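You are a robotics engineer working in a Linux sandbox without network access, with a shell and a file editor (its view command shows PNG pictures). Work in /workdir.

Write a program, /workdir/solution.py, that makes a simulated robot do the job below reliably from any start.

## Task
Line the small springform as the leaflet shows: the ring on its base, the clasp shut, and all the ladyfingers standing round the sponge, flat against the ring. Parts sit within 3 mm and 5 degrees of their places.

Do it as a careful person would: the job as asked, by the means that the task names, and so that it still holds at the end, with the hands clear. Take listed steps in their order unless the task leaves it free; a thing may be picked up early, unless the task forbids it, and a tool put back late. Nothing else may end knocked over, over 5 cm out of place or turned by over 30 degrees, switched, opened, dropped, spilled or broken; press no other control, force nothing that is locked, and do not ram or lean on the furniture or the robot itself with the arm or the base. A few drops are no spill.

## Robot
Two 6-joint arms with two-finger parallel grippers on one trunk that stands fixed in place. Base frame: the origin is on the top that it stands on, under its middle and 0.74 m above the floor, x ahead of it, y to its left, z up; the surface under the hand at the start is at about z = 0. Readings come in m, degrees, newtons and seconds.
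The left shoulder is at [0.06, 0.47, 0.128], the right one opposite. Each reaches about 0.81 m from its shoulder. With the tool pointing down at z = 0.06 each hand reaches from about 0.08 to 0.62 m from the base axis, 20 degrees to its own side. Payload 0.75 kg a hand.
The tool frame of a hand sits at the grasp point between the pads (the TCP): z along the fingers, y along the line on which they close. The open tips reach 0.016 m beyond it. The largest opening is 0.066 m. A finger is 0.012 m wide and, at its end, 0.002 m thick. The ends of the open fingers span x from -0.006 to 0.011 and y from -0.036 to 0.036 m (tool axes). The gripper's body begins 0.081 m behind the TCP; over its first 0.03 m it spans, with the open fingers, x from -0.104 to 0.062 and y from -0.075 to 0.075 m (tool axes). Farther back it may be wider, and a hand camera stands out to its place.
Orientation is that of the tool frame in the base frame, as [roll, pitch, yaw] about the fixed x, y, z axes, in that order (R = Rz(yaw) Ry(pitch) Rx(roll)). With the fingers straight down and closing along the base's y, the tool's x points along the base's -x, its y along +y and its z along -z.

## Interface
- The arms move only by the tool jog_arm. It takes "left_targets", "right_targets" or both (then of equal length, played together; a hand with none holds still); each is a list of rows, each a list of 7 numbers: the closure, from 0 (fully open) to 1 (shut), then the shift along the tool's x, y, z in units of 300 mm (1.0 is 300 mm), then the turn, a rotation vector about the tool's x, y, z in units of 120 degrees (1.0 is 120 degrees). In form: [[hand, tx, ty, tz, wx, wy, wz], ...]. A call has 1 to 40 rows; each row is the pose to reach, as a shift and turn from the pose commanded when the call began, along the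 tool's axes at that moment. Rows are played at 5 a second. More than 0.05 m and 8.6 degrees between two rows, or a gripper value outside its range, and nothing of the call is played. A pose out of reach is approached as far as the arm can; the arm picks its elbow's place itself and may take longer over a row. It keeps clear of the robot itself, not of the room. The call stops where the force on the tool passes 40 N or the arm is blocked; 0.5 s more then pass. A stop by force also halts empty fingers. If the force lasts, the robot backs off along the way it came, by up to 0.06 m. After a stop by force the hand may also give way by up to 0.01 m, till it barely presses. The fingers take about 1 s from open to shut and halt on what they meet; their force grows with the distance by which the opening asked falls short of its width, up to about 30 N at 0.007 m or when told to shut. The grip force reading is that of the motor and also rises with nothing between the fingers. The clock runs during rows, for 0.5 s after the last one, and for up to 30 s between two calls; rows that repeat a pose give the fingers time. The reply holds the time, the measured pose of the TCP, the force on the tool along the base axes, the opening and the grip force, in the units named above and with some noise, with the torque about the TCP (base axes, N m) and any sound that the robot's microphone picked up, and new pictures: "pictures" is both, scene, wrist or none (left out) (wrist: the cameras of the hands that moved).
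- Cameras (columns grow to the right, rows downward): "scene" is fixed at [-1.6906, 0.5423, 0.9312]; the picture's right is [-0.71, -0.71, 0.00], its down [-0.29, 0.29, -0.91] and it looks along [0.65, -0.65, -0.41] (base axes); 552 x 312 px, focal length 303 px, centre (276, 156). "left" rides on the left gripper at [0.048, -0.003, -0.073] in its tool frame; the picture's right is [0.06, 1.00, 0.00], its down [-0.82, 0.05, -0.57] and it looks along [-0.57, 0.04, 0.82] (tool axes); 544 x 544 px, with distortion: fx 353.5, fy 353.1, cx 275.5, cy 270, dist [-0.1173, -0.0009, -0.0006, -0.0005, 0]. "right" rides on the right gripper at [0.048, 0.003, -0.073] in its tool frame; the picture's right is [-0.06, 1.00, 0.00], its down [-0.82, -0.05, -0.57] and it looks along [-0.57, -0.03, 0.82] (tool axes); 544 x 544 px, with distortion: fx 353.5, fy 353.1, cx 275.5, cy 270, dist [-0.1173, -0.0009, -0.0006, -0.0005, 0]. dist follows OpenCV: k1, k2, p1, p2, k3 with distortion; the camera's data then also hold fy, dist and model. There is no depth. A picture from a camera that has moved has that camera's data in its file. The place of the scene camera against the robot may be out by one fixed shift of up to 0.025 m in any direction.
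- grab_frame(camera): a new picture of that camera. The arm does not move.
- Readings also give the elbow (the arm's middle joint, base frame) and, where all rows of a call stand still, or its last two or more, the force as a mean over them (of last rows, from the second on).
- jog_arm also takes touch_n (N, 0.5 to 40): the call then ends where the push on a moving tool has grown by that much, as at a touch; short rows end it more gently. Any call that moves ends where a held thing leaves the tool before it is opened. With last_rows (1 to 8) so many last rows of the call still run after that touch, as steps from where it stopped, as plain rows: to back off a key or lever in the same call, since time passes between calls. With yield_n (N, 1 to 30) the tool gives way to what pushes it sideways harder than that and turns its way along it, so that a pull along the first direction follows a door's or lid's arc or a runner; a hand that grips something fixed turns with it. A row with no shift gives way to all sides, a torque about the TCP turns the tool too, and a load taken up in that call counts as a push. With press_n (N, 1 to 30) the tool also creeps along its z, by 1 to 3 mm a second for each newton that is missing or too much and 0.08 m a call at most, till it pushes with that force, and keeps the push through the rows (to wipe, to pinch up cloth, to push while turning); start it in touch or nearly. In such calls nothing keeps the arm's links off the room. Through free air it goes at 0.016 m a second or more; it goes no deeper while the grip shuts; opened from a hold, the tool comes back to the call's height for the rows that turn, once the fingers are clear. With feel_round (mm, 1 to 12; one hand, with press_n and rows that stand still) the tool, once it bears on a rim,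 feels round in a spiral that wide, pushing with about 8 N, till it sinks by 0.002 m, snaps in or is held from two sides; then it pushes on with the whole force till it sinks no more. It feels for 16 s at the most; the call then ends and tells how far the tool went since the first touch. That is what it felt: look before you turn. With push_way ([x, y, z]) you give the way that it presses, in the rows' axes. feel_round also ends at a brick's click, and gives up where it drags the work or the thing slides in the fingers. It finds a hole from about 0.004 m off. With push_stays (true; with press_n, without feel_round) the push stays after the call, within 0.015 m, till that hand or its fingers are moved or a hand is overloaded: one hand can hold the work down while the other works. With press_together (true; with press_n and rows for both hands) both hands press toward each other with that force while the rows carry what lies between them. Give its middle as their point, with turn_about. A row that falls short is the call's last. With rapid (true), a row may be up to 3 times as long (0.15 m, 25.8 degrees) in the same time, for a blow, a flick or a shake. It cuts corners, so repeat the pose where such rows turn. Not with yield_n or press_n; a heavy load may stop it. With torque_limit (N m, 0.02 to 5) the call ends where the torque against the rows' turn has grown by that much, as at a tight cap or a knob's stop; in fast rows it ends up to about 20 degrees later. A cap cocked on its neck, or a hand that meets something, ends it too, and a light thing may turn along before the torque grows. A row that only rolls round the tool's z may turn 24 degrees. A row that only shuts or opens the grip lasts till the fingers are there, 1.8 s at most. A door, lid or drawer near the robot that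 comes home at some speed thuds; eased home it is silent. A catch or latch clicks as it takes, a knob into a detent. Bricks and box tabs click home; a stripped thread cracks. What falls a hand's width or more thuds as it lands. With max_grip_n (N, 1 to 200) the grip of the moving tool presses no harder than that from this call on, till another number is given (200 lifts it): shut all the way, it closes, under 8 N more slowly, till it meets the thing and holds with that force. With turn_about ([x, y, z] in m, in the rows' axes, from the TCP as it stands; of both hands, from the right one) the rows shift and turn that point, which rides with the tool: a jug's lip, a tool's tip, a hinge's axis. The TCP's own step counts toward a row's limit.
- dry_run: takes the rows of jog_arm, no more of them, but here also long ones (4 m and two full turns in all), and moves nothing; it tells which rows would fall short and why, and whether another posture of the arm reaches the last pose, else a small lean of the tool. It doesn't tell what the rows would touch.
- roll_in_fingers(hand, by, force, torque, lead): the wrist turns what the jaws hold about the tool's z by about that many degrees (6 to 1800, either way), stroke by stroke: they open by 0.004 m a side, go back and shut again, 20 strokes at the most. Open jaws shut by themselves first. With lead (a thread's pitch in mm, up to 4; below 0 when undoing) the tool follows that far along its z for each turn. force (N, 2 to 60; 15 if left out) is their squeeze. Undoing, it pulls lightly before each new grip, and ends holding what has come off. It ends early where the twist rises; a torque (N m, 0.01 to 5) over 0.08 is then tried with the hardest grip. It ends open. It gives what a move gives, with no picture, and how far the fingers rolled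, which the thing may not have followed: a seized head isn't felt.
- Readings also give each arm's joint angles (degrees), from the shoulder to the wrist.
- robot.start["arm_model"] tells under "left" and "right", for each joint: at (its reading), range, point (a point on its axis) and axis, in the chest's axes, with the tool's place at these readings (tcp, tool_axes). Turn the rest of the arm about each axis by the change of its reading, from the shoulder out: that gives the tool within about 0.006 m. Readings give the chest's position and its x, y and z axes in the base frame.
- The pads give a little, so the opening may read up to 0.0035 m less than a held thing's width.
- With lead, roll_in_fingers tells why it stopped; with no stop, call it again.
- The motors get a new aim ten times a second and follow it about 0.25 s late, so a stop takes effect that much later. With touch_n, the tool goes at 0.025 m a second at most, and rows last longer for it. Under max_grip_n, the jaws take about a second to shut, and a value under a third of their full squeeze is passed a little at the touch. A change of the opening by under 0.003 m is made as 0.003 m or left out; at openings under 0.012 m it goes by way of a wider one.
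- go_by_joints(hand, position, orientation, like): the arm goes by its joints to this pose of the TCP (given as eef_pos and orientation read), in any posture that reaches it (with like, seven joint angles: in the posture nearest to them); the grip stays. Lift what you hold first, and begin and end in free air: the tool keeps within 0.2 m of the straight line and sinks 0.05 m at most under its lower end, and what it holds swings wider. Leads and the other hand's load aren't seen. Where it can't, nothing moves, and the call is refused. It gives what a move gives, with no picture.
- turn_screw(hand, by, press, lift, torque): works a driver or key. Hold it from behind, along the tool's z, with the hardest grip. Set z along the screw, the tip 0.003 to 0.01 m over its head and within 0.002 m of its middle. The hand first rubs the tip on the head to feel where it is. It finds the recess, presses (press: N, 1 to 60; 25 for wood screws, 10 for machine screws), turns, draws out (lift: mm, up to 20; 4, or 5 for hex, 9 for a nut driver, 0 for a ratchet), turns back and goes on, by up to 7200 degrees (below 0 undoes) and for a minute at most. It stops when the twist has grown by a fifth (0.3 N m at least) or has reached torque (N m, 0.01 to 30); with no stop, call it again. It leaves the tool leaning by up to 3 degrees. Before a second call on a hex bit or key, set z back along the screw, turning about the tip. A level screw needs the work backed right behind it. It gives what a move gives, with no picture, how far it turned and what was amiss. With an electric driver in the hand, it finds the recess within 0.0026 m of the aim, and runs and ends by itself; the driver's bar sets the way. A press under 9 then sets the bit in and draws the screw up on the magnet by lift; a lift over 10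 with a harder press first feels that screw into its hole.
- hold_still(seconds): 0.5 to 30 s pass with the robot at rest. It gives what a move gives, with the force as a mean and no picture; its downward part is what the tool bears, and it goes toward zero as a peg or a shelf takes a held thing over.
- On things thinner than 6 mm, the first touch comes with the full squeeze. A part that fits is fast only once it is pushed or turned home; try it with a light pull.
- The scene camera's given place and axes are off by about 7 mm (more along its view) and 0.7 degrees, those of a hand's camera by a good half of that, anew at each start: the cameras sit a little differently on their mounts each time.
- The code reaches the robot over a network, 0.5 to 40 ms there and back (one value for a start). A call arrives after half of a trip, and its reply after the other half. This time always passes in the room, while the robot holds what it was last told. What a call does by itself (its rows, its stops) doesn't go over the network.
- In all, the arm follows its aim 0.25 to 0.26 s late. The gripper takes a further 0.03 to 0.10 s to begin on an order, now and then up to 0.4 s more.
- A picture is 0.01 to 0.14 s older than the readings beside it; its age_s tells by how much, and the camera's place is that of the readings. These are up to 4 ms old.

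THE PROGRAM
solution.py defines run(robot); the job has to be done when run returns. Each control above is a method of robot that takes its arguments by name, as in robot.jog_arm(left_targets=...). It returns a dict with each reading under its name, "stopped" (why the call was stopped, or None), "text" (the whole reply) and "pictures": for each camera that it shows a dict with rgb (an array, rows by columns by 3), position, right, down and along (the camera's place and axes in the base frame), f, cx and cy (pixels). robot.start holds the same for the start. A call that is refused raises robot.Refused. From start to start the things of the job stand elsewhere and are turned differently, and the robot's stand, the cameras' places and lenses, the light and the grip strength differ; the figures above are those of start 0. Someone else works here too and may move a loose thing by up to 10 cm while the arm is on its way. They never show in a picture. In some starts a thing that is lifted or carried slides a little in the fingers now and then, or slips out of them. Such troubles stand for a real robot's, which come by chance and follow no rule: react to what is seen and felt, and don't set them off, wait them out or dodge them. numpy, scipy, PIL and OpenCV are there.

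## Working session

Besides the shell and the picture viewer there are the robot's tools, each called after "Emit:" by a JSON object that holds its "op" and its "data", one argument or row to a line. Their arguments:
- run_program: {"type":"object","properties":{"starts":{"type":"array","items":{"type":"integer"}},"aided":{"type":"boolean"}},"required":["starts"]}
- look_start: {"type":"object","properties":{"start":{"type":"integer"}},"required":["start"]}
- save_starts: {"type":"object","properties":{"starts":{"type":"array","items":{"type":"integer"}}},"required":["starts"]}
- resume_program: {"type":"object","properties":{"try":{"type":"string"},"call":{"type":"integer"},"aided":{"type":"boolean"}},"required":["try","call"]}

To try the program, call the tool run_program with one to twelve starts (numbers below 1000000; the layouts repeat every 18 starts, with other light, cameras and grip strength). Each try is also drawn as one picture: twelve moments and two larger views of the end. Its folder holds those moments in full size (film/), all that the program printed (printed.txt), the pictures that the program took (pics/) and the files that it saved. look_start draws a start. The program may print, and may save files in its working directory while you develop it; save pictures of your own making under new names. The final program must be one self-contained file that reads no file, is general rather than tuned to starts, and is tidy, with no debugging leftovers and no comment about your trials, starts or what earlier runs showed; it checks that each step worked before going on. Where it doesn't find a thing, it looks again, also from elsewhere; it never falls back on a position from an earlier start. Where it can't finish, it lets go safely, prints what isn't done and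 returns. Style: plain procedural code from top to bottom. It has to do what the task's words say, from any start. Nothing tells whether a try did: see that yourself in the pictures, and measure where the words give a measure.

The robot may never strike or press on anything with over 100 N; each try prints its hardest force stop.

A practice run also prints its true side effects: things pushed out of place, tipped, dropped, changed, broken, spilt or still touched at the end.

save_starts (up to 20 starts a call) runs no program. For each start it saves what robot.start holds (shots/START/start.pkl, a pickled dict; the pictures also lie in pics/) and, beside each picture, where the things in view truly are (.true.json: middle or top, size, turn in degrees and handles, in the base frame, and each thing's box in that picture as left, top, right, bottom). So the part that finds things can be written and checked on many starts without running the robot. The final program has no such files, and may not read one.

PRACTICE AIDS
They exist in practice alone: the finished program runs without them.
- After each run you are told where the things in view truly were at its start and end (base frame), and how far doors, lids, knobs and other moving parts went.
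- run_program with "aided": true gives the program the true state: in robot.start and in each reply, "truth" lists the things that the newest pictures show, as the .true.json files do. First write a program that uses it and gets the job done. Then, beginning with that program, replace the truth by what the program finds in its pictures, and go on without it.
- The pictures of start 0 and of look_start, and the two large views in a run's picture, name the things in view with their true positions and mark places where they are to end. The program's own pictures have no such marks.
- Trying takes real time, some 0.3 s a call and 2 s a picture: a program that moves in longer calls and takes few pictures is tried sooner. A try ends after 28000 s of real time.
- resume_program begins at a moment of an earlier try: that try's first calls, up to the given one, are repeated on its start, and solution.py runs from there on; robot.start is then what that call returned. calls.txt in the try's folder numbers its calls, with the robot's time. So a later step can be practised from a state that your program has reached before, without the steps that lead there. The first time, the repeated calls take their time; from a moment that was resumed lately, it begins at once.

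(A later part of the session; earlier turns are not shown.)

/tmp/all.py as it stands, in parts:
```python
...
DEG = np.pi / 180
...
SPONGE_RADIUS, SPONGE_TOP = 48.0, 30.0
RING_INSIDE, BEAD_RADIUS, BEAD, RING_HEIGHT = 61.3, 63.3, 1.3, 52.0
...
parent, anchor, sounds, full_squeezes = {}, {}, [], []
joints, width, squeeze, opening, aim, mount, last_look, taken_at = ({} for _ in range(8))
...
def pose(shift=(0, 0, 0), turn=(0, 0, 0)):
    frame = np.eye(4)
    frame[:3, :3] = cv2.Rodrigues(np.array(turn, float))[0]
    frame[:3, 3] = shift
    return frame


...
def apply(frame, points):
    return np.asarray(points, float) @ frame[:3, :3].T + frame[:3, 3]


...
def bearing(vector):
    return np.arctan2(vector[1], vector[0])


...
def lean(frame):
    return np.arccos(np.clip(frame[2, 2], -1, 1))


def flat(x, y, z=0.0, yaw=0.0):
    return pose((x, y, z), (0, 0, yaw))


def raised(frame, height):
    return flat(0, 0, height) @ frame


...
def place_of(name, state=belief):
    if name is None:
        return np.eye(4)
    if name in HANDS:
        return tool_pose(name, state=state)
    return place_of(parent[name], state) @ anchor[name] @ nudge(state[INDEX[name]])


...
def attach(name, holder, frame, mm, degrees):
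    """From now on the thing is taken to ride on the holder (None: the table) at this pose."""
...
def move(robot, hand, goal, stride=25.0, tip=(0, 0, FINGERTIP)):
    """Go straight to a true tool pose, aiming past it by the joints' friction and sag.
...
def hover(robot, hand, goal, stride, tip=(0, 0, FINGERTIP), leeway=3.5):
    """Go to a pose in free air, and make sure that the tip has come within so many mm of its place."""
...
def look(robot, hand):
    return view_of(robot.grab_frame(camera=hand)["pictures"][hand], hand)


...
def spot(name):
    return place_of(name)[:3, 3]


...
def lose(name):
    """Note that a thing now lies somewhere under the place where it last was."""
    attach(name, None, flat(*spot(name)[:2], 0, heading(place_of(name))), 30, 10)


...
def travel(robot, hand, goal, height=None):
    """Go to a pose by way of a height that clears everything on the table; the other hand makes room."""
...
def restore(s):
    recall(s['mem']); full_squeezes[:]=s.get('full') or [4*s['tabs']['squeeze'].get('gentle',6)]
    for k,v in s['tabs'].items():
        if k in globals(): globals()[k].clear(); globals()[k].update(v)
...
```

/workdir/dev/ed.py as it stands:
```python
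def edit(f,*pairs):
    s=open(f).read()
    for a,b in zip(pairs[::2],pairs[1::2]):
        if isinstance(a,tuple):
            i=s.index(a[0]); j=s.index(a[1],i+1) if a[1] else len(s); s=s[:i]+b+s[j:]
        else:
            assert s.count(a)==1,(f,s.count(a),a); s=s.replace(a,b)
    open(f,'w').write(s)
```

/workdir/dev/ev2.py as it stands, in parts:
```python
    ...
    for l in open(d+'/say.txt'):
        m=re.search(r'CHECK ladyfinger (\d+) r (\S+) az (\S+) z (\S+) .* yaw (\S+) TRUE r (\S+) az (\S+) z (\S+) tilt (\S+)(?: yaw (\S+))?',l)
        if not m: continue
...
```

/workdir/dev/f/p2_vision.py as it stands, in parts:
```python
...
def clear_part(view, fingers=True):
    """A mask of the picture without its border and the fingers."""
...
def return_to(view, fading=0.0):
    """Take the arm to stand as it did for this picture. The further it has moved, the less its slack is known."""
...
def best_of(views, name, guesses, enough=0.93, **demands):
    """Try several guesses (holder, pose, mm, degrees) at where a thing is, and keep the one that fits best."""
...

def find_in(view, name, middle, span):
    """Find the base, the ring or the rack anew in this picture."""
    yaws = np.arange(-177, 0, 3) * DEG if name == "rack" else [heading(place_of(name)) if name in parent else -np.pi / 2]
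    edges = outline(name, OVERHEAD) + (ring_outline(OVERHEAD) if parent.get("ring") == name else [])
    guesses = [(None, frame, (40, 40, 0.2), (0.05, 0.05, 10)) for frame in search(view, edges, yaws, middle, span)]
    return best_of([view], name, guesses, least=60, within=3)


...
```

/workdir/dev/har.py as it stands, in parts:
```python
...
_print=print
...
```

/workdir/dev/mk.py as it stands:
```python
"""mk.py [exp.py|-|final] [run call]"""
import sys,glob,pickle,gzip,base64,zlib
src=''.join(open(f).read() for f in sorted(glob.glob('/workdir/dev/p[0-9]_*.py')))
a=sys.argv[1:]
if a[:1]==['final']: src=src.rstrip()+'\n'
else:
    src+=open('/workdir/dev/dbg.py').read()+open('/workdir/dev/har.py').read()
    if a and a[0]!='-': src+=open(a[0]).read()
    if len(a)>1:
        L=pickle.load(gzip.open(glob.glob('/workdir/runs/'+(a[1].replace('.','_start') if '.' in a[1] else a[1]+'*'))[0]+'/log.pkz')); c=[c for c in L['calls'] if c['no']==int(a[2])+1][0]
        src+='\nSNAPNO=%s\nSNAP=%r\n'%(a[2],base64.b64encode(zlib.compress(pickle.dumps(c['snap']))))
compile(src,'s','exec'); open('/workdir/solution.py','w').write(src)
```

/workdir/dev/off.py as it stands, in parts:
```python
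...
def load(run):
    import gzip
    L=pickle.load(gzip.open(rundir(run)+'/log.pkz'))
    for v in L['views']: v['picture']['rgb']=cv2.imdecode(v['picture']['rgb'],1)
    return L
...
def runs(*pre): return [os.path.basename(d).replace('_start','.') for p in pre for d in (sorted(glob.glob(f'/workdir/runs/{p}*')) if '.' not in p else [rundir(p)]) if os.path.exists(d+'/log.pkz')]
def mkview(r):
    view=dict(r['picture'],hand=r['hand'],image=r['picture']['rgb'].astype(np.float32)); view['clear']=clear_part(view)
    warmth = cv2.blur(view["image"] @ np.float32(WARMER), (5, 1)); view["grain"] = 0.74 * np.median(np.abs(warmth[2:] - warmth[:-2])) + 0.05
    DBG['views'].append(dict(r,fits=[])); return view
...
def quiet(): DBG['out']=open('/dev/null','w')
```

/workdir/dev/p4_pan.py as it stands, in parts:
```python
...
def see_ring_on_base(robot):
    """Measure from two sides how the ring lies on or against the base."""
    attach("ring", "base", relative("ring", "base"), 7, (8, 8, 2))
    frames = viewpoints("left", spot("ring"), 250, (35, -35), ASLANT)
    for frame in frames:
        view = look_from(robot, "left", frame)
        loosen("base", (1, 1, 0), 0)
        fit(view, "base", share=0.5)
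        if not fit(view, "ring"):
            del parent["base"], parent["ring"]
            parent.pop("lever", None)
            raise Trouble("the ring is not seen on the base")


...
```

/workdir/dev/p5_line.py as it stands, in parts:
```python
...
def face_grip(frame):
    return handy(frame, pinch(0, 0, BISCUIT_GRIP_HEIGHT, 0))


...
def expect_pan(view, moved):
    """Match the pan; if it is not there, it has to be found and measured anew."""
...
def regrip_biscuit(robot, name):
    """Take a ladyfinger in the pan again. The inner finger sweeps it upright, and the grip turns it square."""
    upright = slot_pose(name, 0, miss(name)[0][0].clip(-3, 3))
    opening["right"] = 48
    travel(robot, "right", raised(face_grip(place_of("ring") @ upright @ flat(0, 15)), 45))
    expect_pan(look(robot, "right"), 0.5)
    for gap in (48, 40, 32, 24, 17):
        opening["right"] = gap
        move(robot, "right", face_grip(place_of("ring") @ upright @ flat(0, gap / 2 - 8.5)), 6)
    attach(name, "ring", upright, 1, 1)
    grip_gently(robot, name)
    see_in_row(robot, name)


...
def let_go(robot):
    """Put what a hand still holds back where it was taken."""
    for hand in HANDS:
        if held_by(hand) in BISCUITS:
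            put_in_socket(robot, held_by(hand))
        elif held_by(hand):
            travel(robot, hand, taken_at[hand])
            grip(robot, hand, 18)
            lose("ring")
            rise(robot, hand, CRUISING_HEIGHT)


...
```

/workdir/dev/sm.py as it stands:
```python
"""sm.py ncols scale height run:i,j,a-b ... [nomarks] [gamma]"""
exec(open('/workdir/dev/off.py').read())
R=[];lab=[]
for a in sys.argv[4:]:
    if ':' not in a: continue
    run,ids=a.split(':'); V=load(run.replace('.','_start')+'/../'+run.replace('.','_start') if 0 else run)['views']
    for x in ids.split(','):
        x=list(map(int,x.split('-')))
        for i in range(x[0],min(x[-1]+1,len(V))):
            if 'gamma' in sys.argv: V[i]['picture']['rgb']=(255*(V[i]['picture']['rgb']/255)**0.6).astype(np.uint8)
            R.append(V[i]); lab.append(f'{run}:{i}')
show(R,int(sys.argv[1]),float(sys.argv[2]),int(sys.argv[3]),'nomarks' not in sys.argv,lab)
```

View /workdir/pics/a.png

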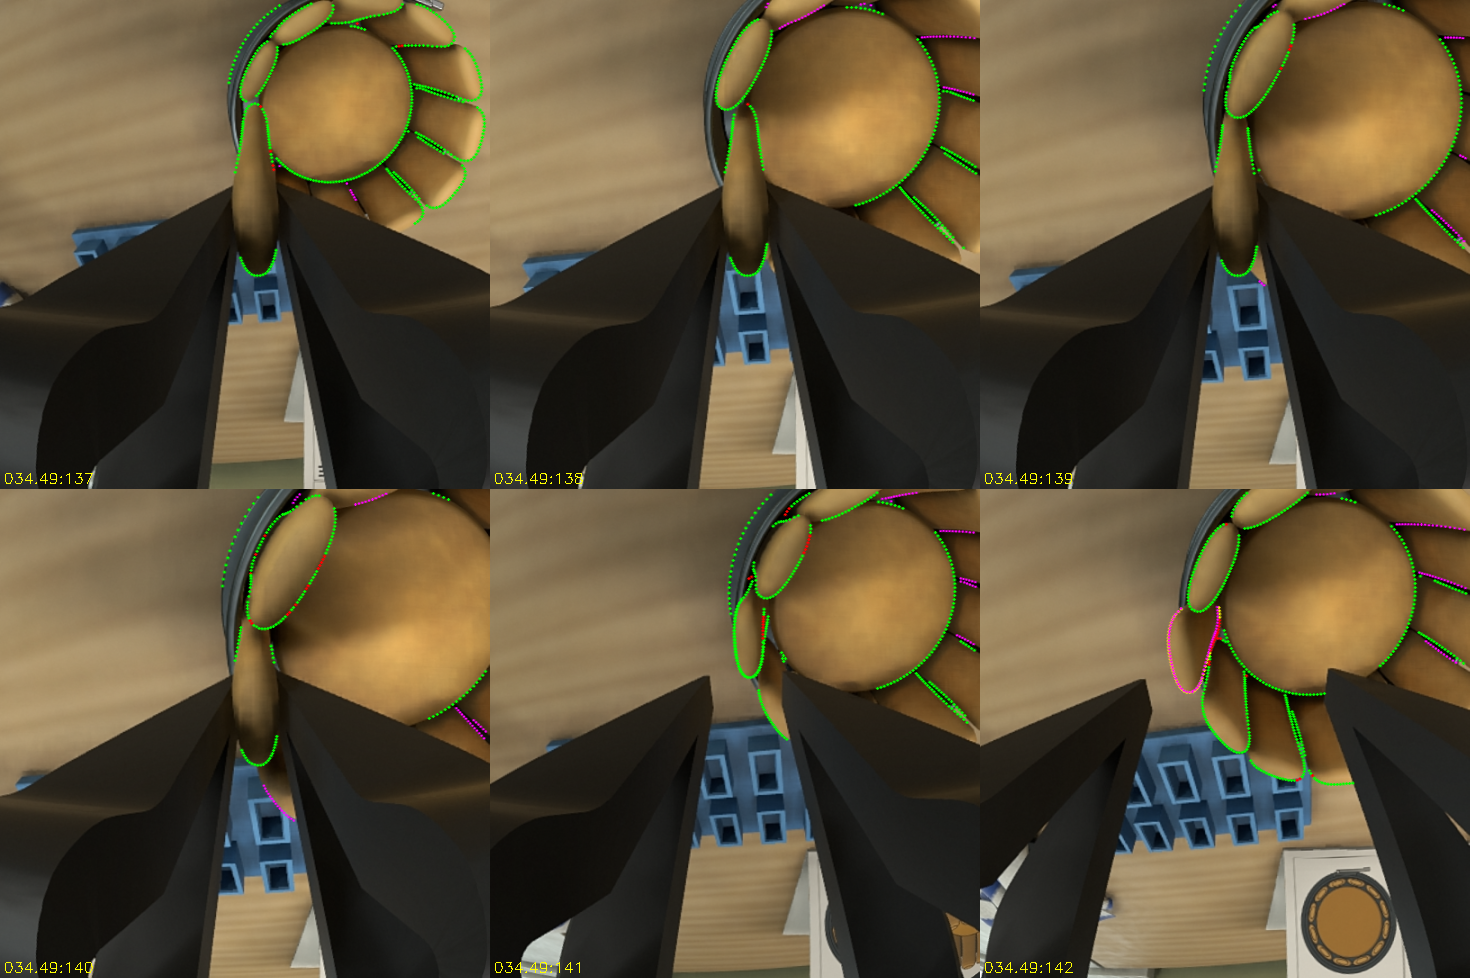

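```bash
cd /workdir/dev && cat ev2.py; python3 ev2.py 032 033.41 033.42 034; grep "CHECK\|PRINT" ../runs/034_start47/say.txt | sed 's/CHECK ladyfinger//; s/ t[0-9]*\]   /]/' | cut -c1-150 | sed -n 14,60p
```

```text
"""ev2.py runs: true pose of each biscuit just after release and at the first survey"""
import sys,glob,re,numpy as np
w=lambda a:(a+180)%360-180; ALL=[]
for d in sorted([d for p in sys.argv[1:] for d in glob.glob('/workdir/runs/%s*'%p.replace('.','_start'))],key=lambda d:int(d.split('start')[-1])):
    rel={};sur={};tries={}
    for l in open(d+'/say.txt'):
        m=re.search(r'CHECK ladyfinger (\d+) r (\S+) az (\S+) z (\S+) .* yaw (\S+) TRUE r (\S+) az (\S+) z (\S+) tilt (\S+)(?: yaw (\S+))?',l)
        if not m: continue
        k=int(m[1]); v=(float(m[6]),w(float(m[7])-15-30*k),float(m[10] or 0))
        if float(m[4])>50: tries[k]=tries.get(k,0)+1; continue
        if (12 in rel and k==1) or sur: sur.setdefault(k,v)
        else: rel[k]=v
    if len(sur)<12: continue
    A=np.array([rel[k]+sur[k] for k in range(1,13)]); ALL.append(A)
    print(d.split('/')[-1][:3]+'.'+d.split('start')[-1],'yaw',' '.join('%2.0f>%2.0f'%(a[2],a[5]) for a in A),'| max daz %.1f'%np.abs(A[:,4]).max(),'minr %.1f'%A[:,3].min(),'looks',sum(tries.values()))
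A=np.array(ALL); np.set_printoptions(precision=1,suppress=True,linewidth=200)
for j,n in enumerate(['r','daz','yaw']): print(n,'release',A[:,:,j].mean().round(2),A[:,:,j].std().round(2),'survey',A[:,:,j+3].mean().round(2),A[:,:,j+3].std().round(2),A[:,:,j+3].mean(0))
032.24 yaw -1>-1 -1>-1 -1>-1 -1>-1 -0>-0 -0>-0 -1>-1  1> 1 -0>-0  0> 0 -0>-0 -0>-0 | max daz 1.0 minr 53.5 looks 20
032.34 yaw  0> 0  0> 0 -1>-1 -2>-2  1>-0  1> 1 -1>-1  1> 1 -0>-0  1> 1  0> 0 -1>-1 | max daz 2.0 minr 53.7 looks 15
032.35 yaw -0>-0  1>-2  0> 5 -0>-0  1> 1  0> 1 -0>-0 -0> 0  1> 1  1> 1 -0> 0 -0>-0 | max daz 1.7 minr 54.0 looks 31
032.36 yaw  1> 1 -0>-0 -1>-1 -2>-2 -1>-1  0> 0 -0>-0  0> 1  1> 1  1> 1  0> 0  1> 1 | max daz 1.9 minr 53.4 looks 21
032.37 yaw -1>-0  1>-1 -1>-1 -0>-0 -5>-6 -0>-0  0> 0 -1>-1 -1>-1 -2>-4  1> 1 -1>-1 | max daz 2.2 minr 53.4 looks 37
032.38 yaw -1>-0  0> 0 -1>-2 -2>-2  0>-0  0> 0 -0>-0 -1>-0 -2>-2 -0>-0 -2>-2  0> 0 | max daz 1.4 minr 53.3 looks 27
032.39 yaw -1>-2 -2>-2  1> 0  0> 0  2> 1  1> 1  1> 2  3> 3  1> 2  0> 0 -0>-0 -2>-2 | max daz 1.5 minr 52.5 looks 23
032.40 yaw -1>-1 -1>-1 -1>-1 -1>-1 -1>-1 -1>-1  0> 0  0> 0 -0>-0  0> 0  0> 0 -2>-2 | max daz 2.1 minr 53.7 looks 15
033.41 yaw  1> 4  1> 0 -0> 1 -2>-2 -2>-2 -2>-2  0>-1 -0> 0 -1>-1 -2>-2  1> 1 -0>-0 | max daz 2.1 minr 54.0 looks 14
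033.42 yaw  1> 2 -1>-1 -1>-1  0> 0 -2>-2 -1>-1 -0>-0 -1>-1 -1>-1 -2>-2  0> 0  0> 0 | max daz 1.5 minr 53.8 looks 20
034.47 yaw  0> 2 -0>-0 -1>-2 -1>-1  0> 0  0> 0  0> 0  2> 1  1> 1  2> 2 -0>-0 -4>-4 | max daz 3.1 minr 52.8 looks 16
034.48 yaw  0> 1 -0>-0  0> 0 -2>-2  0> 0 -1>-1 -1>-1 -1> 1 -1>-1 -2>-2 -1>-1 -2>-2 | max daz 1.8 minr 53.7 looks 25
034.50 yaw -1>-1 -0>-1 -1>-2  0> 0  0> 0 -0>-0  0> 0  1> 1  1> 1  1> 0 -1>-1  2> 2 | max daz 1.9 minr 53.2 looks 13
034.51 yaw  1> 1  1> 0 -1>-1  1> 1 -1>-1  1> 1  1> 1 -0>-0 -2>-2 -0> 2  0> 0 -1>-1 | max daz 1.8 minr 53.4 looks 27
034.52 yaw -1>-1  0> 0  0>-1  0> 0 -0>-0  0> 0 -2>-1 -1>-1 -0> 0 -0>-0 -2>-2  1> 1 | max daz 1.8 minr 53.6 looks 16
034.53 yaw  0> 0 -1>-0 -0>-0 -1> 0 -2>-2 -0> 0  0> 0 -1>-2  1>-0 -0>-0  0> 1 -1>-1 | max daz 1.8 minr 53.8 looks 18
034.54 yaw  1> 0 -0> 0  1> 1 -2>-2 -2>-2 -1>-1 -1>-1 -2>-2 -1>-1 -0>-0  1> 1  0> 0 | max daz 2.3 minr 53.5 looks 14
r release 54.87 0.74 survey 54.84 0.74 [54.8 54.7 54.6 54.7 55.  55.  55.2 54.7 55.3 55.1 54.4 54.7]
daz release 0.42 1.06 survey 0.25 1.03 [ 0.7  0.7  0.5  0.4  0.6  0.   0.2 -0.  -0.1 -0.3 -0.4  0.6]
yaw release -0.29 1.02 survey -0.25 1.21 [ 0.3 -0.5 -0.3 -0.8 -0.9 -0.  -0.2  0.1 -0.1 -0.2 -0.  -0.5]
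[c244 v82]  6 r 55.0 az -165.1 z 49.2 out 0.0 tang 0.1 yaw -0.9 TRUE r 56.1 az -166.1 z 49 tilt 0 yaw 0.1 dtool -1.1 1.0
[c261 v89]  7 r 54.4 az -135.5 z 56.8 out 0.2 tang 0.1 yaw -0.2 TRUE r 55.0 az -137.1 z 57 tilt 0 yaw 1.1 dtool -1.5 0.6
[c265 v90]  7 r 55.1 az -135.9 z 49.1 out -0.0 tang 0.2 yaw -1.8 TRUE r 55.0 az -137.1 z 49 tilt 0 yaw 0.1 dtool -1.1 -0.1
[c282 v97]  8 r 54.8 az -105.1 z 56.9 out 0.3 tang 0.2 yaw 0.9 TRUE r 54.6 az -106.6 z 57 tilt 1 yaw 1.6 dtool -1.4 -0.2
[c286 v98]  8 r 54.4 az -105.7 z 49.1 out -1.5 tang 0.0 yaw 4.9 TRUE r 54.6 az -106.6 z 49 tilt 1 yaw 0.6 dtool -0.8 0.2
[c286 v98 t352] PRINT Trouble: ladyfinger 8 is not at its place
[c296 v100]  8 r 55.0 az -106.1 z 49.2 out -0.3 tang 0.3 yaw 0.6 TRUE r 55.5 az -107.0 z 49 tilt 0 yaw 1.0 dtool -0.9 0.5
[c299 v101]  8 r 56.0 az -106.5 z 49.1 out 0.9 tang 0.1 yaw 1.4 TRUE r 56.4 az -107.5 z 49 tilt 1 yaw 1.5 dtool -1.0 0.3
[c316 v108]  9 r 55.3 az -75.7 z 56.8 out -0.3 tang 0.5 yaw 0.4 TRUE r 55.2 az -76.7 z 57 tilt 0 yaw 0.7 dtool -0.9 -0.1
[c320 v109]  9 r 55.3 az -75.5 z 49.1 out -0.2 tang 0.1 yaw -0.7 TRUE r 55.2 az -76.7 z 49 tilt 0 yaw 0.7 dtool -1.2 -0.0
[c337 v116]  10 r 55.0 az -46.2 z 56.8 out -0.1 tang 0.1 yaw 0.5 TRUE r 54.1 az -48.2 z 56 tilt 0 yaw 2.2 dtool -1.9 -0.9
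[c341 v117]  10 r 55.3 az -46.4 z 49.1 out -0.4 tang 0.0 yaw 0.9 TRUE r 55.1 az -48.1 z 49 tilt 0 yaw 2.1 dtool -1.6 -0.3
[c359 v124]  11 r 55.5 az -16.7 z 57.3 out -0.2 tang 0.7 yaw 0.8 TRUE r 54.1 az -17.5 z 59 tilt 1 yaw 1.5 dtool 0.8 1.4
[c361 v125]  11 r 54.1 az -14.9 z 53.6 out 0.1 tang 0.0 yaw -0.7 TRUE r 52.8 az -15.5 z 55 tilt 1 yaw -0.5 dtool 0.7 1.3
[c365 v126]  11 r 54.9 az -15.1 z 49.1 out -1.4 tang 0.1 yaw 0.0 TRUE r 52.8 az -15.5 z 49 tilt 0 yaw -0.5 dtool 0.4 2.1
[c383 v133]  12 r 54.0 az 16.2 z 56.6 out 0.4 tang -0.0 yaw -0.5 TRUE r 52.8 az 15.5 z 58 tilt 0 yaw -0.5 dtool 0.8 1.2
[c385 v134]  12 r 55.5 az 14.8 z 53.0 out -0.2 tang 0.6 yaw 1.2 TRUE r 54.2 az 15.1 z 54 tilt 0 yaw -0.1 dtool -0.3 1.3
[c389 v135]  12 r 55.6 az 16.8 z 49.0 out -1.3 tang 0.1 yaw -1.7 TRUE r 54.1 az 17.5 z 49 tilt 0 yaw -3.5 dtool -0.6 1.5
[c396 v138]  1 r 55.3 az 46.0 z 49.0 out 0.1 tang 0.0 yaw 2.0 TRUE r 55.0 az 45.0 z 49 tilt 0 yaw 2.0 dtool 0.9 -0.5
[c396 v138]  2 r 55.2 az 74.2 z 49.3 out -0.2 tang -0.4 yaw -0.3 TRUE r 55.1 az 74.4 z 49 tilt 0 yaw -0.4 dtool 0.0 0.1
[c396 v138]  3 r 54.9 az 105.0 z 49.7 out 0.3 tang 0.1 yaw 0.7 TRUE r 55.1 az 105.6 z 49 tilt 0 yaw -1.6 dtool -0.0 0.7
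[c396 v138]  4 r 55.1 az 135.3 z 49.7 out -0.2 tang 0.3 yaw -1.4 TRUE r 56.0 az 135.0 z 49 tilt 0 yaw -1.0 dtool -0.9 0.4
[c396 v138]  5 r 54.4 az 163.7 z 49.4 out 0.3 tang -0.5 yaw 0.5 TRUE r 55.5 az 163.0 z 49 tilt 0 yaw 0.0 dtool -1.1 0.8
[c396 v138]  6 r 55.2 az -165.5 z 49.3 out 0.0 tang 0.4 yaw 0.9 TRUE r 56.1 az -166.1 z 49 tilt 0 yaw 0.1 dtool -0.3 1.0
[c396 v138]  7 r 55.1 az -136.5 z 49.3 out -0.0 tang 0.2 yaw -0.3 TRUE r 56.0 az -137.0 z 49 tilt 0 yaw 0.0 dtool 0.2 1.0
[c396 v138]  8 r 55.4 az -105.9 z 49.0 out 0.2 tang -0.0 yaw 0.0 TRUE r 55.5 az -107.0 z 49 tilt 0 yaw 1.0 dtool -0.3 1.1
[c396 v138]  9 r 55.4 az -75.3 z 49.4 out -0.7 tang 0.5 yaw -0.6 TRUE r 55.2 az -76.7 z 49 tilt 0 yaw 0.7 dtool 0.1 1.4
[c396 v138]  10 r 55.7 az -46.7 z 49.1 out -0.7 tang 0.3 yaw 1.4 TRUE r 55.1 az -48.1 z 49 tilt 0 yaw 2.1 dtool 0.4 1.4
[c396 v138]  11 r 54.6 az -14.4 z 48.7 out -0.3 tang -0.2 yaw -1.9 TRUE r 52.8 az -15.5 z 49 tilt 0 yaw -0.5 dtool 0.5 1.9
[c396 v138]  12 r 54.9 az 17.5 z 49.3 out -0.6 tang 0.1 yaw -2.8 TRUE r 54.1 az 17.5 z 49 tilt 0 yaw -3.5 dtool 0.2 0.8
[c396 v138 t486] PRINT The springform is lined.
```

```bash
cd /workdir/dev && cat > /tmp/e.py <<'E'
exec(open('/workdir/dev/ed.py').read())
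edit('p5_line.py',('    opening["right"] = 48','    attach(name, "ring", upright, 1, 1)'),'''    opening["right"] = 60
    travel(robot, "right", raised(face_grip(place_of("ring") @ upright @ flat(0, 11)), 45))
    expect_pan(look(robot, "right"), 0.5)
    hover(robot, "right", raised(face_grip(place_of("ring") @ upright @ flat(0, 11)), 24), 8)
    for gap, inward in ((60, 11), (48, 11), (37, 8), (27, 4), (18, 0)):
        opening["right"] = gap
        move(robot, "right", face_grip(place_of("ring") @ upright @ flat(0, inward)), 6)
''')
E
python3 /tmp/e.py; for s in 43 44 45; do grep -n "DROPPED\|PRINT" ../runs/033_start$s/say.txt | cut -c1-110 | head -6; done; python3 sm.py 4 0.7 544 033.43:11-14 033.44:9-12 033.45:9-12 nomarks
```

```text
15:[c9 v5 t10] PRINT Trouble: the ring has been moved
33:[c24 v11 t25] PRINT DROP ring 1 0.8
34:[c25 v11 t28] DROPPED at row 10 of 14
36:[c27 v11 t30] PRINT Trouble: the left arm was stopped: the held thing left the tool
56:[c40 v16 t48] PRINT Trouble: the ring was not found
77:[c50 v21 t63] PRINT Trouble: the ring was not found
22:[c16 v8 t16] PRINT DROP ring 1 0.9
23:[c17 v8 t20] DROPPED at row 17 of 20
25:[c19 v8 t22] PRINT Trouble: the left arm was stopped: the held thing left the tool
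46:[c32 v13 t42] PRINT Trouble: the ring was not found
64:[c42 v18 t57] PRINT Trouble: the ring was not found
83:[c52 v23 t72] PRINT Trouble: the ring was not found
22:[c16 v8 t18] PRINT DROP ring 1 0.9
23:[c17 v8 t21] DROPPED at row 10 of 13
25:[c19 v8 t23] PRINT Trouble: the left arm was stopped: the held thing left the tool
45:[c32 v13 t42] PRINT Trouble: the ring was not found
63:[c42 v18 t56] PRINT Trouble: the ring was not found
81:[c52 v23 t70] PRINT Trouble: the ring was not found
```

View /workdir/pics/a.png

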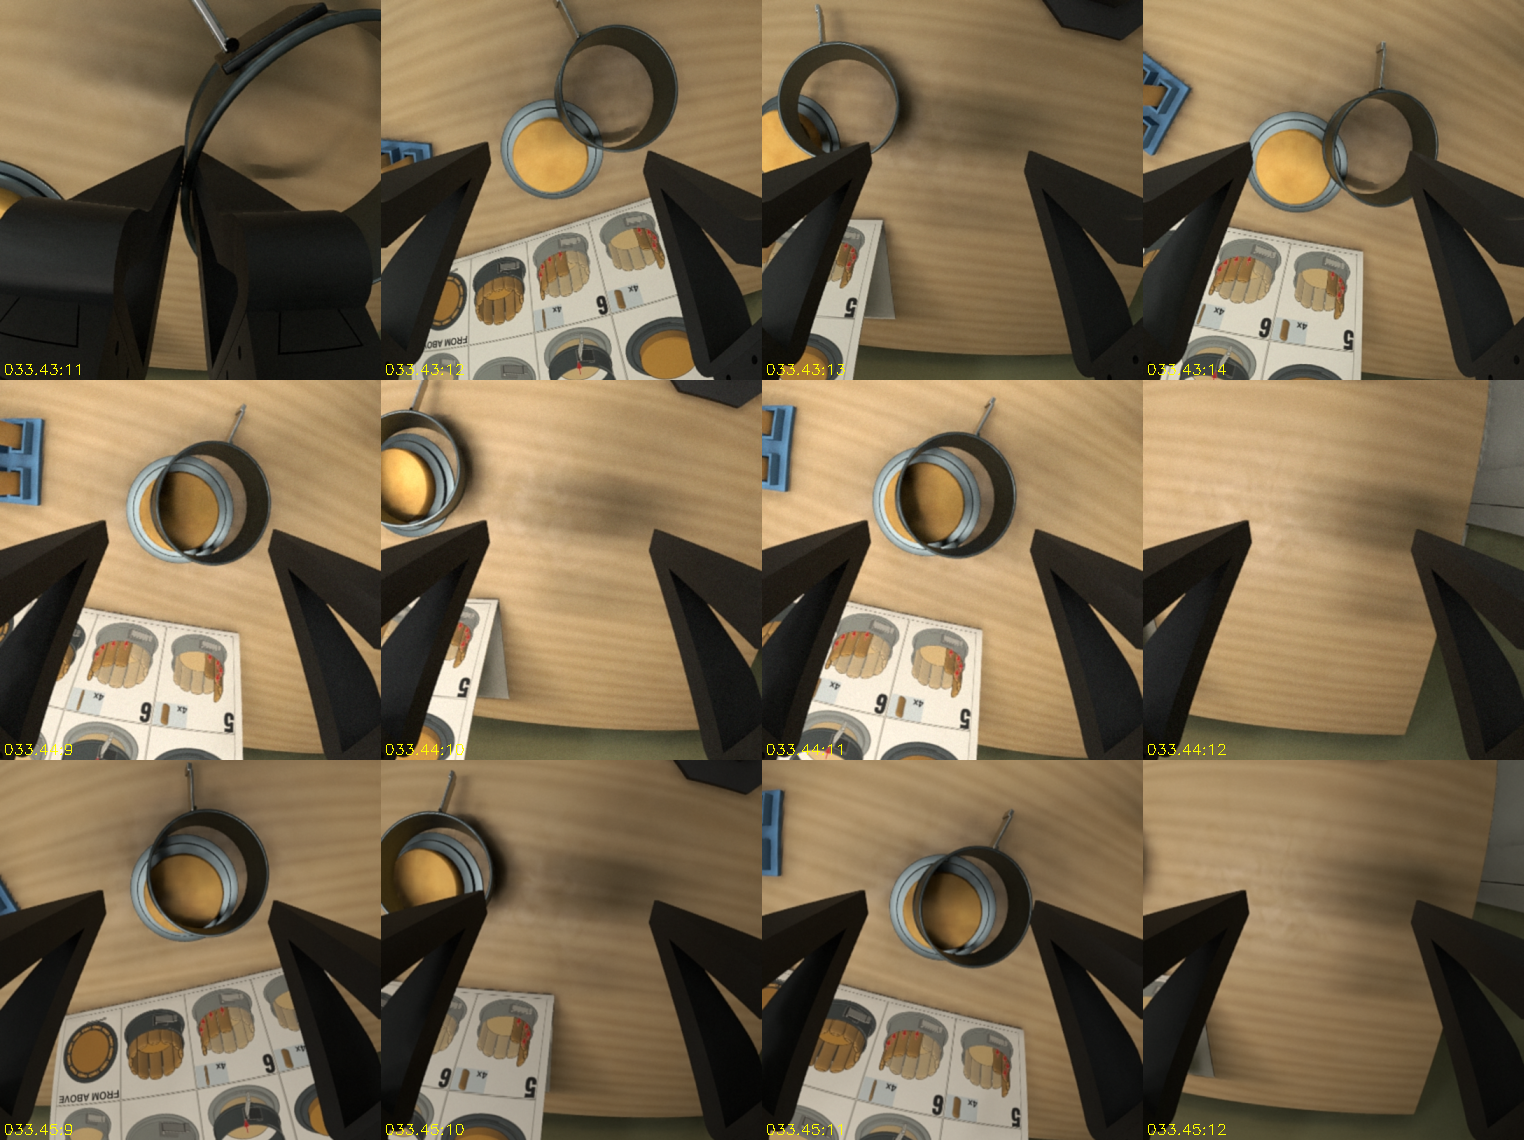

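```bash
cd /workdir/dev && cat > /tmp/e.py <<'E'
exec(open('/workdir/dev/ed.py').read())
edit('p2_vision.py','''def find_in(view, name, middle, span):''','''def propped_guesses():
    """The ring lying with one side on the sponge and the other on the table."""
    grid = np.mgrid[-110:111:20, -110:111:20].reshape(2, -1).T
    places = [flat(0, 0, 17, bearing(shift)) @ pose((np.linalg.norm(shift), 0, 0), (0, 16 * DEG, 0))
              for shift in grid if np.linalg.norm(shift) < SPONGE_RADIUS + BEAD_RADIUS + 5]
    return [("base", place, (8, 8, 3), (3, 3, 1)) for place in places]


def find_in(view, name, middle, span):''',
'''    return best_of([view], name, guesses, least=60, within=3)
''','''    if best_of([view], name, guesses, least=60, within=3):
        return True
    return name == "ring" and "left" in taken_at and best_of([view], name, propped_guesses(), share=0.7, least=60)
''')
edit('p4_pan.py','''            del parent["base"], parent["ring"]
            parent.pop("lever", None)
''','''            lose("ring")
            del parent["base"]
''')
E
python3 /tmp/e.py; cat > e14.py <<'E'
exec(open('/workdir/dev/off.py').read())
quiet(); fit=_fit
for run_,ids in (('033.43',(12,13,14,15)),('033.44',(9,10,11,12)),('033.45',(9,10,11,12))):
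    L=load(run_)
    for i in ids:
        r=L['views'][i]; restore(r['snap']); lose('ring'); v=mkview(r); t=time.time()
        ok=find_in(v,'ring',spot('ring'),180); T=[x for x in r['truth'] if x['name']=='small pan ring']
        _print(run_,i,'%.2f'%ok,parent['ring'],apply(place_of('ring'),(0,0,26)).round(),'lean %.0f'%(lean(place_of('ring'))/DEG),T and (T[0]['centre'],T[0].get('tilt')),'%.1fs'%(time.time()-t),(spot('base')).round(),[x['centre'] for x in r['truth'] if x['name']=='small pan base'])
# false positives: base alone in view
for run_ in runs('034'):
    L=load(run_); r=L['views'][2]; restore(L['views'][3]['snap']); attach('ring',None,flat(300,400),1,1); v=mkview(r); return_to(v); v['clear']=clear_part(v)
    _print(run_,'no ring',best_of([v],'ring',propped_guesses(),share=0.3,least=60))
E
python3 e14.py
```

```text
Traceback (most recent call last):
  File "/workdir/dev/e14.py", line 8, in <module>
    _print(run_,i,'%.2f'%ok,parent['ring'],apply(place_of('ring'),(0,0,26)).round(),'lean %.0f'%(lean(place_of('ring'))/DEG),T and (T[0]['centre'],T[0].get('tilt')),'%.1fs'%(time.time()-t),(spot('base')).round(),[x['centre'] for x in r['truth'] if x['name']=='small pan base'])
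    ^^^^^^
NameError: name '_print' is not defined. Did you mean: 'print'?
```

```bash
cd /workdir/dev && sed -i 's/_print/print/' e14.py && python3 e14.py
```

```text
033.43 12 0.91 base [293. 181.  41.] lean 14 ([0.286, 0.174, 0.041], 14) 3.8s [352.  88.   0.] [[0.343, 0.082, 0.015]]
033.43 13 0.97 base [291. 178.  42.] lean 13 ([0.286, 0.174, 0.041], 14) 0.3s [353.  88.  -0.] [[0.343, 0.082, 0.015]]
033.43 14 0.93 base [293. 179.  42.] lean 14 ([0.286, 0.174, 0.041], 14) 0.3s [352.  88.   0.] [[0.343, 0.082, 0.015]]
033.43 15 0.00 None [330. 121.  26.] lean 0 ([0.286, 0.174, 0.041], 14) 0.2s [351.  87.   0.] [[0.343, 0.082, 0.015]]
033.44 9 0.97 base [282. 112.  44.] lean 15 ([0.298, 0.119, 0.042], 16) 1.0s [300.  79.  -0.] [[0.317, 0.088, 0.015]]
033.44 10 0.98 base [281. 110.  44.] lean 15 ([0.298, 0.119, 0.042], 16) 1.0s [304.  81.  -0.] [[0.317, 0.088, 0.015]]
033.44 11 0.92 base [282. 111.  44.] lean 15 ([0.298, 0.119, 0.042], 16) 3.6s [300.  79.  -0.] [[0.317, 0.088, 0.015]]
033.44 12 0.00 None [232. 602.  26.] lean 0 ([0.298, 0.119, 0.042], 16) 0.3s [303.  81.  -0.] [[0.317, 0.088, 0.015]]
033.45 9 0.91 base [314. 150.  44.] lean 15 ([0.31, 0.146, 0.042], 16) 3.6s [333. 118.  -0.] [[0.328, 0.117, 0.015]]
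033.45 10 1.00 base [312. 150.  45.] lean 14 ([0.31, 0.146, 0.042], 16) 1.2s [335. 120.  -0.] [[0.328, 0.117, 0.015]]
033.45 11 0.96 base [314. 150.  43.] lean 15 ([0.31, 0.146, 0.042], 16) 0.9s [332. 118.  -0.] [[0.328, 0.117, 0.015]]
033.45 12 0.00 None [327. 132.  26.] lean 0 ([0.31, 0.146, 0.042], 16) 0.2s [333. 119.  -0.] [[0.328, 0.117, 0.015]]
034.47 no ring 0.4307692307692308
034.48 no ring 0.3055555555555556
034.49 no ring 0.30612244897959184
034.50 no ring 0.4161073825503356
034.51 no ring 0.3699421965317919
034.52 no ring 0.36627906976744184
034.53 no ring 0.3652694610778443
034.54 no ring 0.38961038961038963
```

```bash
cd /workdir/dev && python3 mk.py x13.py
```

```text
(no output)
```

Emit:
{"op": "run_program", "data": {
  "starts": [43,44,45,46],
  "aided": true
}}

```text
start 43: the program ran to its end; ended at 647 s after 514 calls; force stops 0; side effects: none; picture: runs/035_start43/film.png
truly, at the start (base frame, m): small pan base middle [0.342, 0.083, 0.015], turned 179.0 degrees; small pan ring middle [0.221, 0.352, 0.026], turned -40.0 degrees; ladyfinger middle [0.291, -0.291, 0.052], turned 159.0 degrees; ladyfinger middle [0.304, -0.258, 0.052], turned 159.0 degrees; ladyfinger middle [0.317, -0.224, 0.052], turned 159.0 degrees; ladyfinger middle [0.33, -0.191, 0.052], turned 159.0 degrees; ladyfinger middle [0.343, -0.157, 0.052], turned 159.0 degrees; ladyfinger middle [0.356, -0.124, 0.052], turned 159.0 degrees; ladyfinger middle [0.239, -0.271, 0.052], turned 159.0 degrees; ladyfinger middle [0.252, -0.238, 0.052], turned 159.0 degrees; ladyfinger middle [0.264, -0.204, 0.052], turned 159.0 degrees; ladyfinger middle [0.277, -0.171, 0.052], turned 159.0 degrees; ladyfinger middle [0.29, -0.137, 0.052], turned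 159.0 degrees; ladyfinger middle [0.303, -0.103, 0.052], turned 159.0 degrees; striped tea towel middle [0.37, -0.43, 0.023], its own corners [[0.37, -0.462, 0.001], [0.48, -0.37, 0.009], [0.367, -0.375, 0.039], [0.214, -0.519, 0.001]], 21% lying open; biscuit rack middle [0.297, -0.197, 0.015], turned -111.0 degrees
truly, at the end (base frame, m): small pan base middle [0.159, -0.072, 0.015], turned -174.0 degrees; small pan ring middle [0.158, -0.071, 0.029], turned -120.0 degrees; ladyfinger middle [0.145, -0.124, 0.049], turned 165.0 degrees; ladyfinger middle [0.12, -0.11, 0.049], turned 134.0 degrees; ladyfinger middle [0.106, -0.086, 0.049], turned 105.0 degrees; ladyfinger middle [0.106, -0.058, 0.049], turned -105.0 degrees; ladyfinger middle [0.119, -0.033, 0.049], turned -135.0 degrees; ladyfinger middle [0.146, -0.019, 0.049], turned -165.0 degrees; ladyfinger middle [0.173, -0.02, 0.049], turned 164.0 degrees; ladyfinger middle [0.2, -0.034, 0.049], turned 134.0 degrees; ladyfinger middle [0.213, -0.059, 0.049], turned 105.0 degrees; ladyfinger middle [0.211, -0.088, 0.049], turned -109.0 degrees; ladyfinger middle [0.197, -0.112, 0.049], turned -135.0 degrees; ladyfinger middle [0.174, -0.125, 0.049], turned -165.0 degrees; small pan clasp middle [0.104, -0.024, 0.031], turned to 0.0 degrees (shut 0.0, open 90.0); biscuit rack middle [0.287, -0.213, 0.015], turned -110.0 degrees
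truly, parts that move: small pan clasp turns from 0 (shut) to 90 (open) degrees: 90 at the start, -0 to 90 on the way, 0 at the end; cream bakery box lid turns from 90 (shut) to 0 (open) degrees: 0 at the start, 0 to 0 on the way, 0 at the end; cream bakery box right lid wing turns from 90 (shut) to 0 (open) degrees: 0 at the start, 0 to 0 on the way, 0 at the end; cream bakery box back wall turns from 90 (shut) to 0 (open) degrees: -0 at the start, -0 to -0 on the way, -0 at the end; cream bakery box right side turns from 90 (shut) to 0 (open) degrees: 0 at the start, 0 to 0 on the way, 0 at the end
Trouble: the left arm was stopped: the held thing left the tool
Trouble: the right arm was stopped: the held thing left the tool
Trouble: the right arm was stopped: the held thing left the tool
Trouble: the right arm was stopped: the held thing left the tool
Trouble: the right arm was stopped: the held thing left the tool
Trouble: ladyfinger 9 or its neighbour does not stand upright in the rack
The springform is lined.

start 44: the program ran to its end; ended at 732 s after 578 calls; force stops 0; side effects: none; picture: runs/035_start44/film.png
truly, at the start (base frame, m): small pan base middle [0.317, 0.089, 0.015], turned -138.0 degrees; small pan ring middle [0.27, 0.395, 0.026], turned -74.0 degrees; ladyfinger middle [0.362, -0.295, 0.052], turned -172.0 degrees; ladyfinger middle [0.357, -0.259, 0.052], turned -172.0 degrees; ladyfinger middle [0.352, -0.224, 0.052], turned -172.0 degrees; ladyfinger middle [0.346, -0.188, 0.052], turned -172.0 degrees; ladyfinger middle [0.341, -0.152, 0.052], turned -172.0 degrees; ladyfinger middle [0.336, -0.117, 0.052], turned -172.0 degrees; ladyfinger middle [0.307, -0.303, 0.052], turned -172.0 degrees; ladyfinger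 middle [0.302, -0.267, 0.052], turned -172.0 degrees; ladyfinger middle [0.296, -0.232, 0.052], turned -172.0 degrees; ladyfinger middle [0.291, -0.196, 0.052], turned -172.0 degrees; ladyfinger middle [0.286, -0.161, 0.052], turned -172.0 degrees; ladyfinger middle [0.28, -0.125, 0.052], turned -172.0 degrees; biscuit rack middle [0.321, -0.21, 0.015], turned -82.0 degrees; striped tea towel middle [0.37, -0.43, 0.023], its own corners [[0.37, -0.462, 0.001], [0.48, -0.37, 0.009], [0.367, -0.375, 0.039], [0.214, -0.519, 0.001]], 21% lying open
truly, at the end (base frame, m): small pan base middle [0.182, -0.08, 0.015], turned -126.0 degrees; small pan ring middle [0.182, -0.08, 0.029], turned -118.0 degrees; ladyfinger middle [0.171, -0.133, 0.049], turned 169.0 degrees; ladyfinger middle [0.145, -0.12, 0.049], turned -43.0 degrees; ladyfinger middle [0.129, -0.097, 0.049], turned 107.0 degrees; ladyfinger middle [0.129, -0.07, 0.049], turned -103.0 degrees; ladyfinger middle [0.141, -0.045, 0.049], turned -132.0 degrees; ladyfinger middle [0.164, -0.028, 0.049], turned -162.0 degrees; ladyfinger middle [0.193, -0.026, 0.049], turned 167.0 degrees; ladyfinger middle [0.22, -0.04, 0.049], turned 138.0 degrees; ladyfinger middle [0.234, -0.063, 0.049], turned 108.0 degrees; ladyfinger middle [0.237, -0.09, 0.049], turned -99.0 degrees; ladyfinger middle [0.223, -0.116, 0.049], turned -132.0 degrees; ladyfinger middle [0.2, -0.132, 0.049], turned -161.0 degrees; small pan clasp middle [0.126, -0.036, 0.031], turned to 0.0 degrees (shut 0.0, open 90.0); biscuit rack middle [0.312, -0.223, 0.015], turned -80.0 degrees
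truly, parts that move: small pan clasp turns from 0 (shut) to 90 (open) degrees: 90 at the start, -0 to 90 on the way, 0 at the end
Trouble: the ring has been moved
Trouble: the left arm was stopped: the held thing left the tool
Trouble: the clasp was not found
Trouble: the clasp was not found
Trouble: the right arm was stopped: the held thing left the tool
Trouble: the right arm was stopped: the held thing left the tool
Trouble: the right arm was stopped: the held thing left the tool
Trouble: the right arm was stopped: the held thing left the tool
Trouble: ladyfingers had shifted and were set again
The springform is lined.

start 45: the program ran to its end; ended at 682 s after 573 calls; force stops 0; side effects: none; picture: runs/035_start45/film.png
truly, at the start (base frame, m): small pan base middle [0.328, 0.117, 0.015], turned -159.0 degrees; small pan ring middle [0.269, 0.321, 0.026], turned -42.0 degrees; ladyfinger middle [0.364, -0.302, 0.052], turned -168.0 degrees; ladyfinger middle [0.356, -0.267, 0.052], turned -168.0 degrees; ladyfinger middle [0.349, -0.232, 0.052], turned -168.0 degrees; ladyfinger middle [0.341, -0.197, 0.052], turned -168.0 degrees; ladyfinger middle [0.334, -0.161, 0.052], turned -168.0 degrees; ladyfinger middle [0.326, -0.126, 0.052], turned -168.0 degrees; ladyfinger middle [0.309, -0.314, 0.052], turned -168.0 degrees; ladyfinger middle [0.302, -0.279, 0.052], turned -168.0 degrees; ladyfinger middle [0.294, -0.243, 0.052], turned -168.0 degrees; ladyfinger middle [0.287, -0.208, 0.052], turned -168.0 degrees; ladyfinger middle [0.279, -0.173, 0.052], turned -168.0 degrees; ladyfinger middle [0.271, -0.138, 0.052], turned -168.0 degrees; biscuit rack middle [0.318, -0.22, 0.015], turned -78.0 degrees; small pan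 clasp middle [0.217, 0.242, 0.028], turned to 90.0 degrees (shut 0.0, open 90.0)
truly, at the end (base frame, m): small pan base middle [0.182, -0.027, 0.015], turned -153.0 degrees; small pan ring middle [0.182, -0.025, 0.029], turned -115.0 degrees; ladyfinger middle [0.176, -0.081, 0.049], turned 171.0 degrees; ladyfinger middle [0.147, -0.069, 0.049], turned 141.0 degrees; ladyfinger middle [0.131, -0.045, 0.049], turned 111.0 degrees; ladyfinger middle [0.128, -0.018, 0.049], turned -100.0 degrees; ladyfinger middle [0.139, 0.007, 0.049], turned -129.0 degrees; ladyfinger middle [0.163, 0.025, 0.049], turned -160.0 degrees; ladyfinger middle [0.191, 0.029, 0.049], turned 172.0 degrees; ladyfinger middle [0.217, 0.016, 0.049], turned 141.0 degrees; ladyfinger middle [0.233, -0.006, 0.049], turned 112.0 degrees; ladyfinger middle [0.237, -0.034, 0.049], turned -100.0 degrees; ladyfinger middle [0.225, -0.059, 0.049], turned -129.0 degrees; ladyfinger middle [0.203, -0.077, 0.049], turned -158.0 degrees; small pan clasp middle [0.124, 0.016, 0.031], turned to 0.0 degrees (shut 0.0, open 90.0); biscuit rack middle [0.31, -0.233, 0.015], turned -76.0 degrees
truly, parts that move: small pan clasp turns from 0 (shut) to 90 (open) degrees: 90 at the start, -0 to 90 on the way, 0 at the end; cream bakery box lid flap turns from 90 (shut) to 0 (open) degrees: 0 at the start, 0 to 0 on the way, 0 at the end; cream bakery box lid turns from 90 (shut) to 0 (open) degrees: 0 at the start, 0 to 0 on the way, 0 at the end; cream bakery box right lid wing turns from 90 (shut) to 0 (open) degrees: 0 at the start, 0 to 0 on the way, 0 at the end; cream bakery box right back ear turns from 90 (shut) to 0 (open) degrees: 0 at the start, 0 to 0 on the way, 0 at the end; cream bakery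 box back wall turns from 90 (shut) to 0 (open) degrees: -0 at the start, -0 to -0 on the way, -0 at the end; cream bakery box right side turns from 90 (shut) to 0 (open) degrees: 0 at the start, 0 to 0 on the way, 0 at the end
Trouble: the left arm was stopped: the held thing left the tool
Trouble: the left arm was stopped: stopped in row 5 (left hand): the held thing left the tool; the commanded pose is now the measured one
Trouble: the right arm was stopped: the held thing left the tool
Trouble: the right arm was stopped: the held thing left the tool
Trouble: ladyfinger 6 is not at its place
Trouble: ladyfinger 6 is not at its place
Trouble: ladyfinger 6 is not at its place
Trouble: ladyfinger 6 is not at its place
Trouble: ladyfinger 6 is not at its place
Trouble: the right arm was stopped: the held thing left the tool
Trouble: the right arm was stopped: the held thing left the tool
The springform is lined.

start 46: the program ran to its end; ended at 710 s after 564 calls; force stops 0; side effects: none; picture: runs/035_start46/film.png
truly, at the start (base frame, m): small pan base middle [0.33, 0.039, 0.015], turned 64.0 degrees; small pan ring middle [0.36, 0.333, 0.026], turned -45.0 degrees; ladyfinger middle [0.374, -0.299, 0.052], turned -171.0 degrees; ladyfinger middle [0.368, -0.263, 0.052], turned -171.0 degrees; ladyfinger middle [0.363, -0.227, 0.052], turned -171.0 degrees; ladyfinger middle [0.357, -0.192, 0.052], turned -171.0 degrees; ladyfinger middle [0.352, -0.156, 0.052], turned -171.0 degrees; ladyfinger middle [0.346, -0.121, 0.052], turned -171.0 degrees; ladyfinger middle [0.318, -0.307, 0.052], turned -171.0 degrees; ladyfinger middle [0.313, -0.272, 0.052], turned -171.0 degrees; ladyfinger middle [0.307, -0.236, 0.052], turned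 -171.0 degrees; ladyfinger middle [0.302, -0.201, 0.052], turned -171.0 degrees; ladyfinger middle [0.296, -0.165, 0.052], turned -171.0 degrees; ladyfinger middle [0.291, -0.129, 0.052], turned -171.0 degrees; small pan clasp middle [0.304, 0.257, 0.028], turned to 90.0 degrees (shut 0.0, open 90.0); biscuit rack middle [0.332, -0.214, 0.015], turned -81.0 degrees
truly, at the end (base frame, m): small pan base middle [0.156, -0.078, 0.015], turned 71.0 degrees; small pan ring middle [0.156, -0.077, 0.029], turned -125.0 degrees; ladyfinger middle [0.136, -0.129, 0.049], turned 159.0 degrees; ladyfinger middle [0.114, -0.113, 0.049], turned 128.0 degrees; ladyfinger middle [0.101, -0.087, 0.049], turned -82.0 degrees; ladyfinger middle [0.104, -0.059, 0.049], turned -112.0 degrees; ladyfinger middle [0.122, -0.035, 0.049], turned -141.0 degrees; ladyfinger middle [0.148, -0.023, 0.049], turned -171.0 degrees; ladyfinger middle [0.175, -0.028, 0.049], turned 157.0 degrees; ladyfinger middle [0.2, -0.044, 0.049], turned -53.0 degrees; ladyfinger middle [0.211, -0.069, 0.049], turned -83.0 degrees; ladyfinger middle [0.208, -0.096, 0.049], turned -111.0 degrees; ladyfinger middle [0.19, -0.122, 0.049], turned -144.0 degrees; ladyfinger middle [0.165, -0.131, 0.049], turned -170.0 degrees; small pan clasp middle [0.106, -0.026, 0.031], turned to 0.0 degrees (shut 0.0, open 90.0); biscuit rack middle [0.327, -0.221, 0.015], turned -78.0 degrees
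truly, parts that move: small pan clasp turns from 0 (shut) to 90 (open) degrees: 90 at the start, -0 to 90 on the way, 0 at the end; cream bakery box right lid wing turns from 90 (shut) to 0 (open) degrees: 0 at the start, 0 to 0 on the way, 0 at the end; cream bakery box right side turns from 90 (shut) to 0 (open) degrees: 0 at the start, 0 to 0 on the way, 0 at the end
Trouble: the left arm was stopped: the held thing left the tool
Trouble: the right arm was stopped: the held thing left the tool
Trouble: the right arm was stopped: the held thing left the tool
Trouble: the right arm was stopped: the held thing left the tool
Trouble: the right arm was stopped: the held thing left the tool
Trouble: ladyfingers had shifted and were set again
The springform is lined.
```

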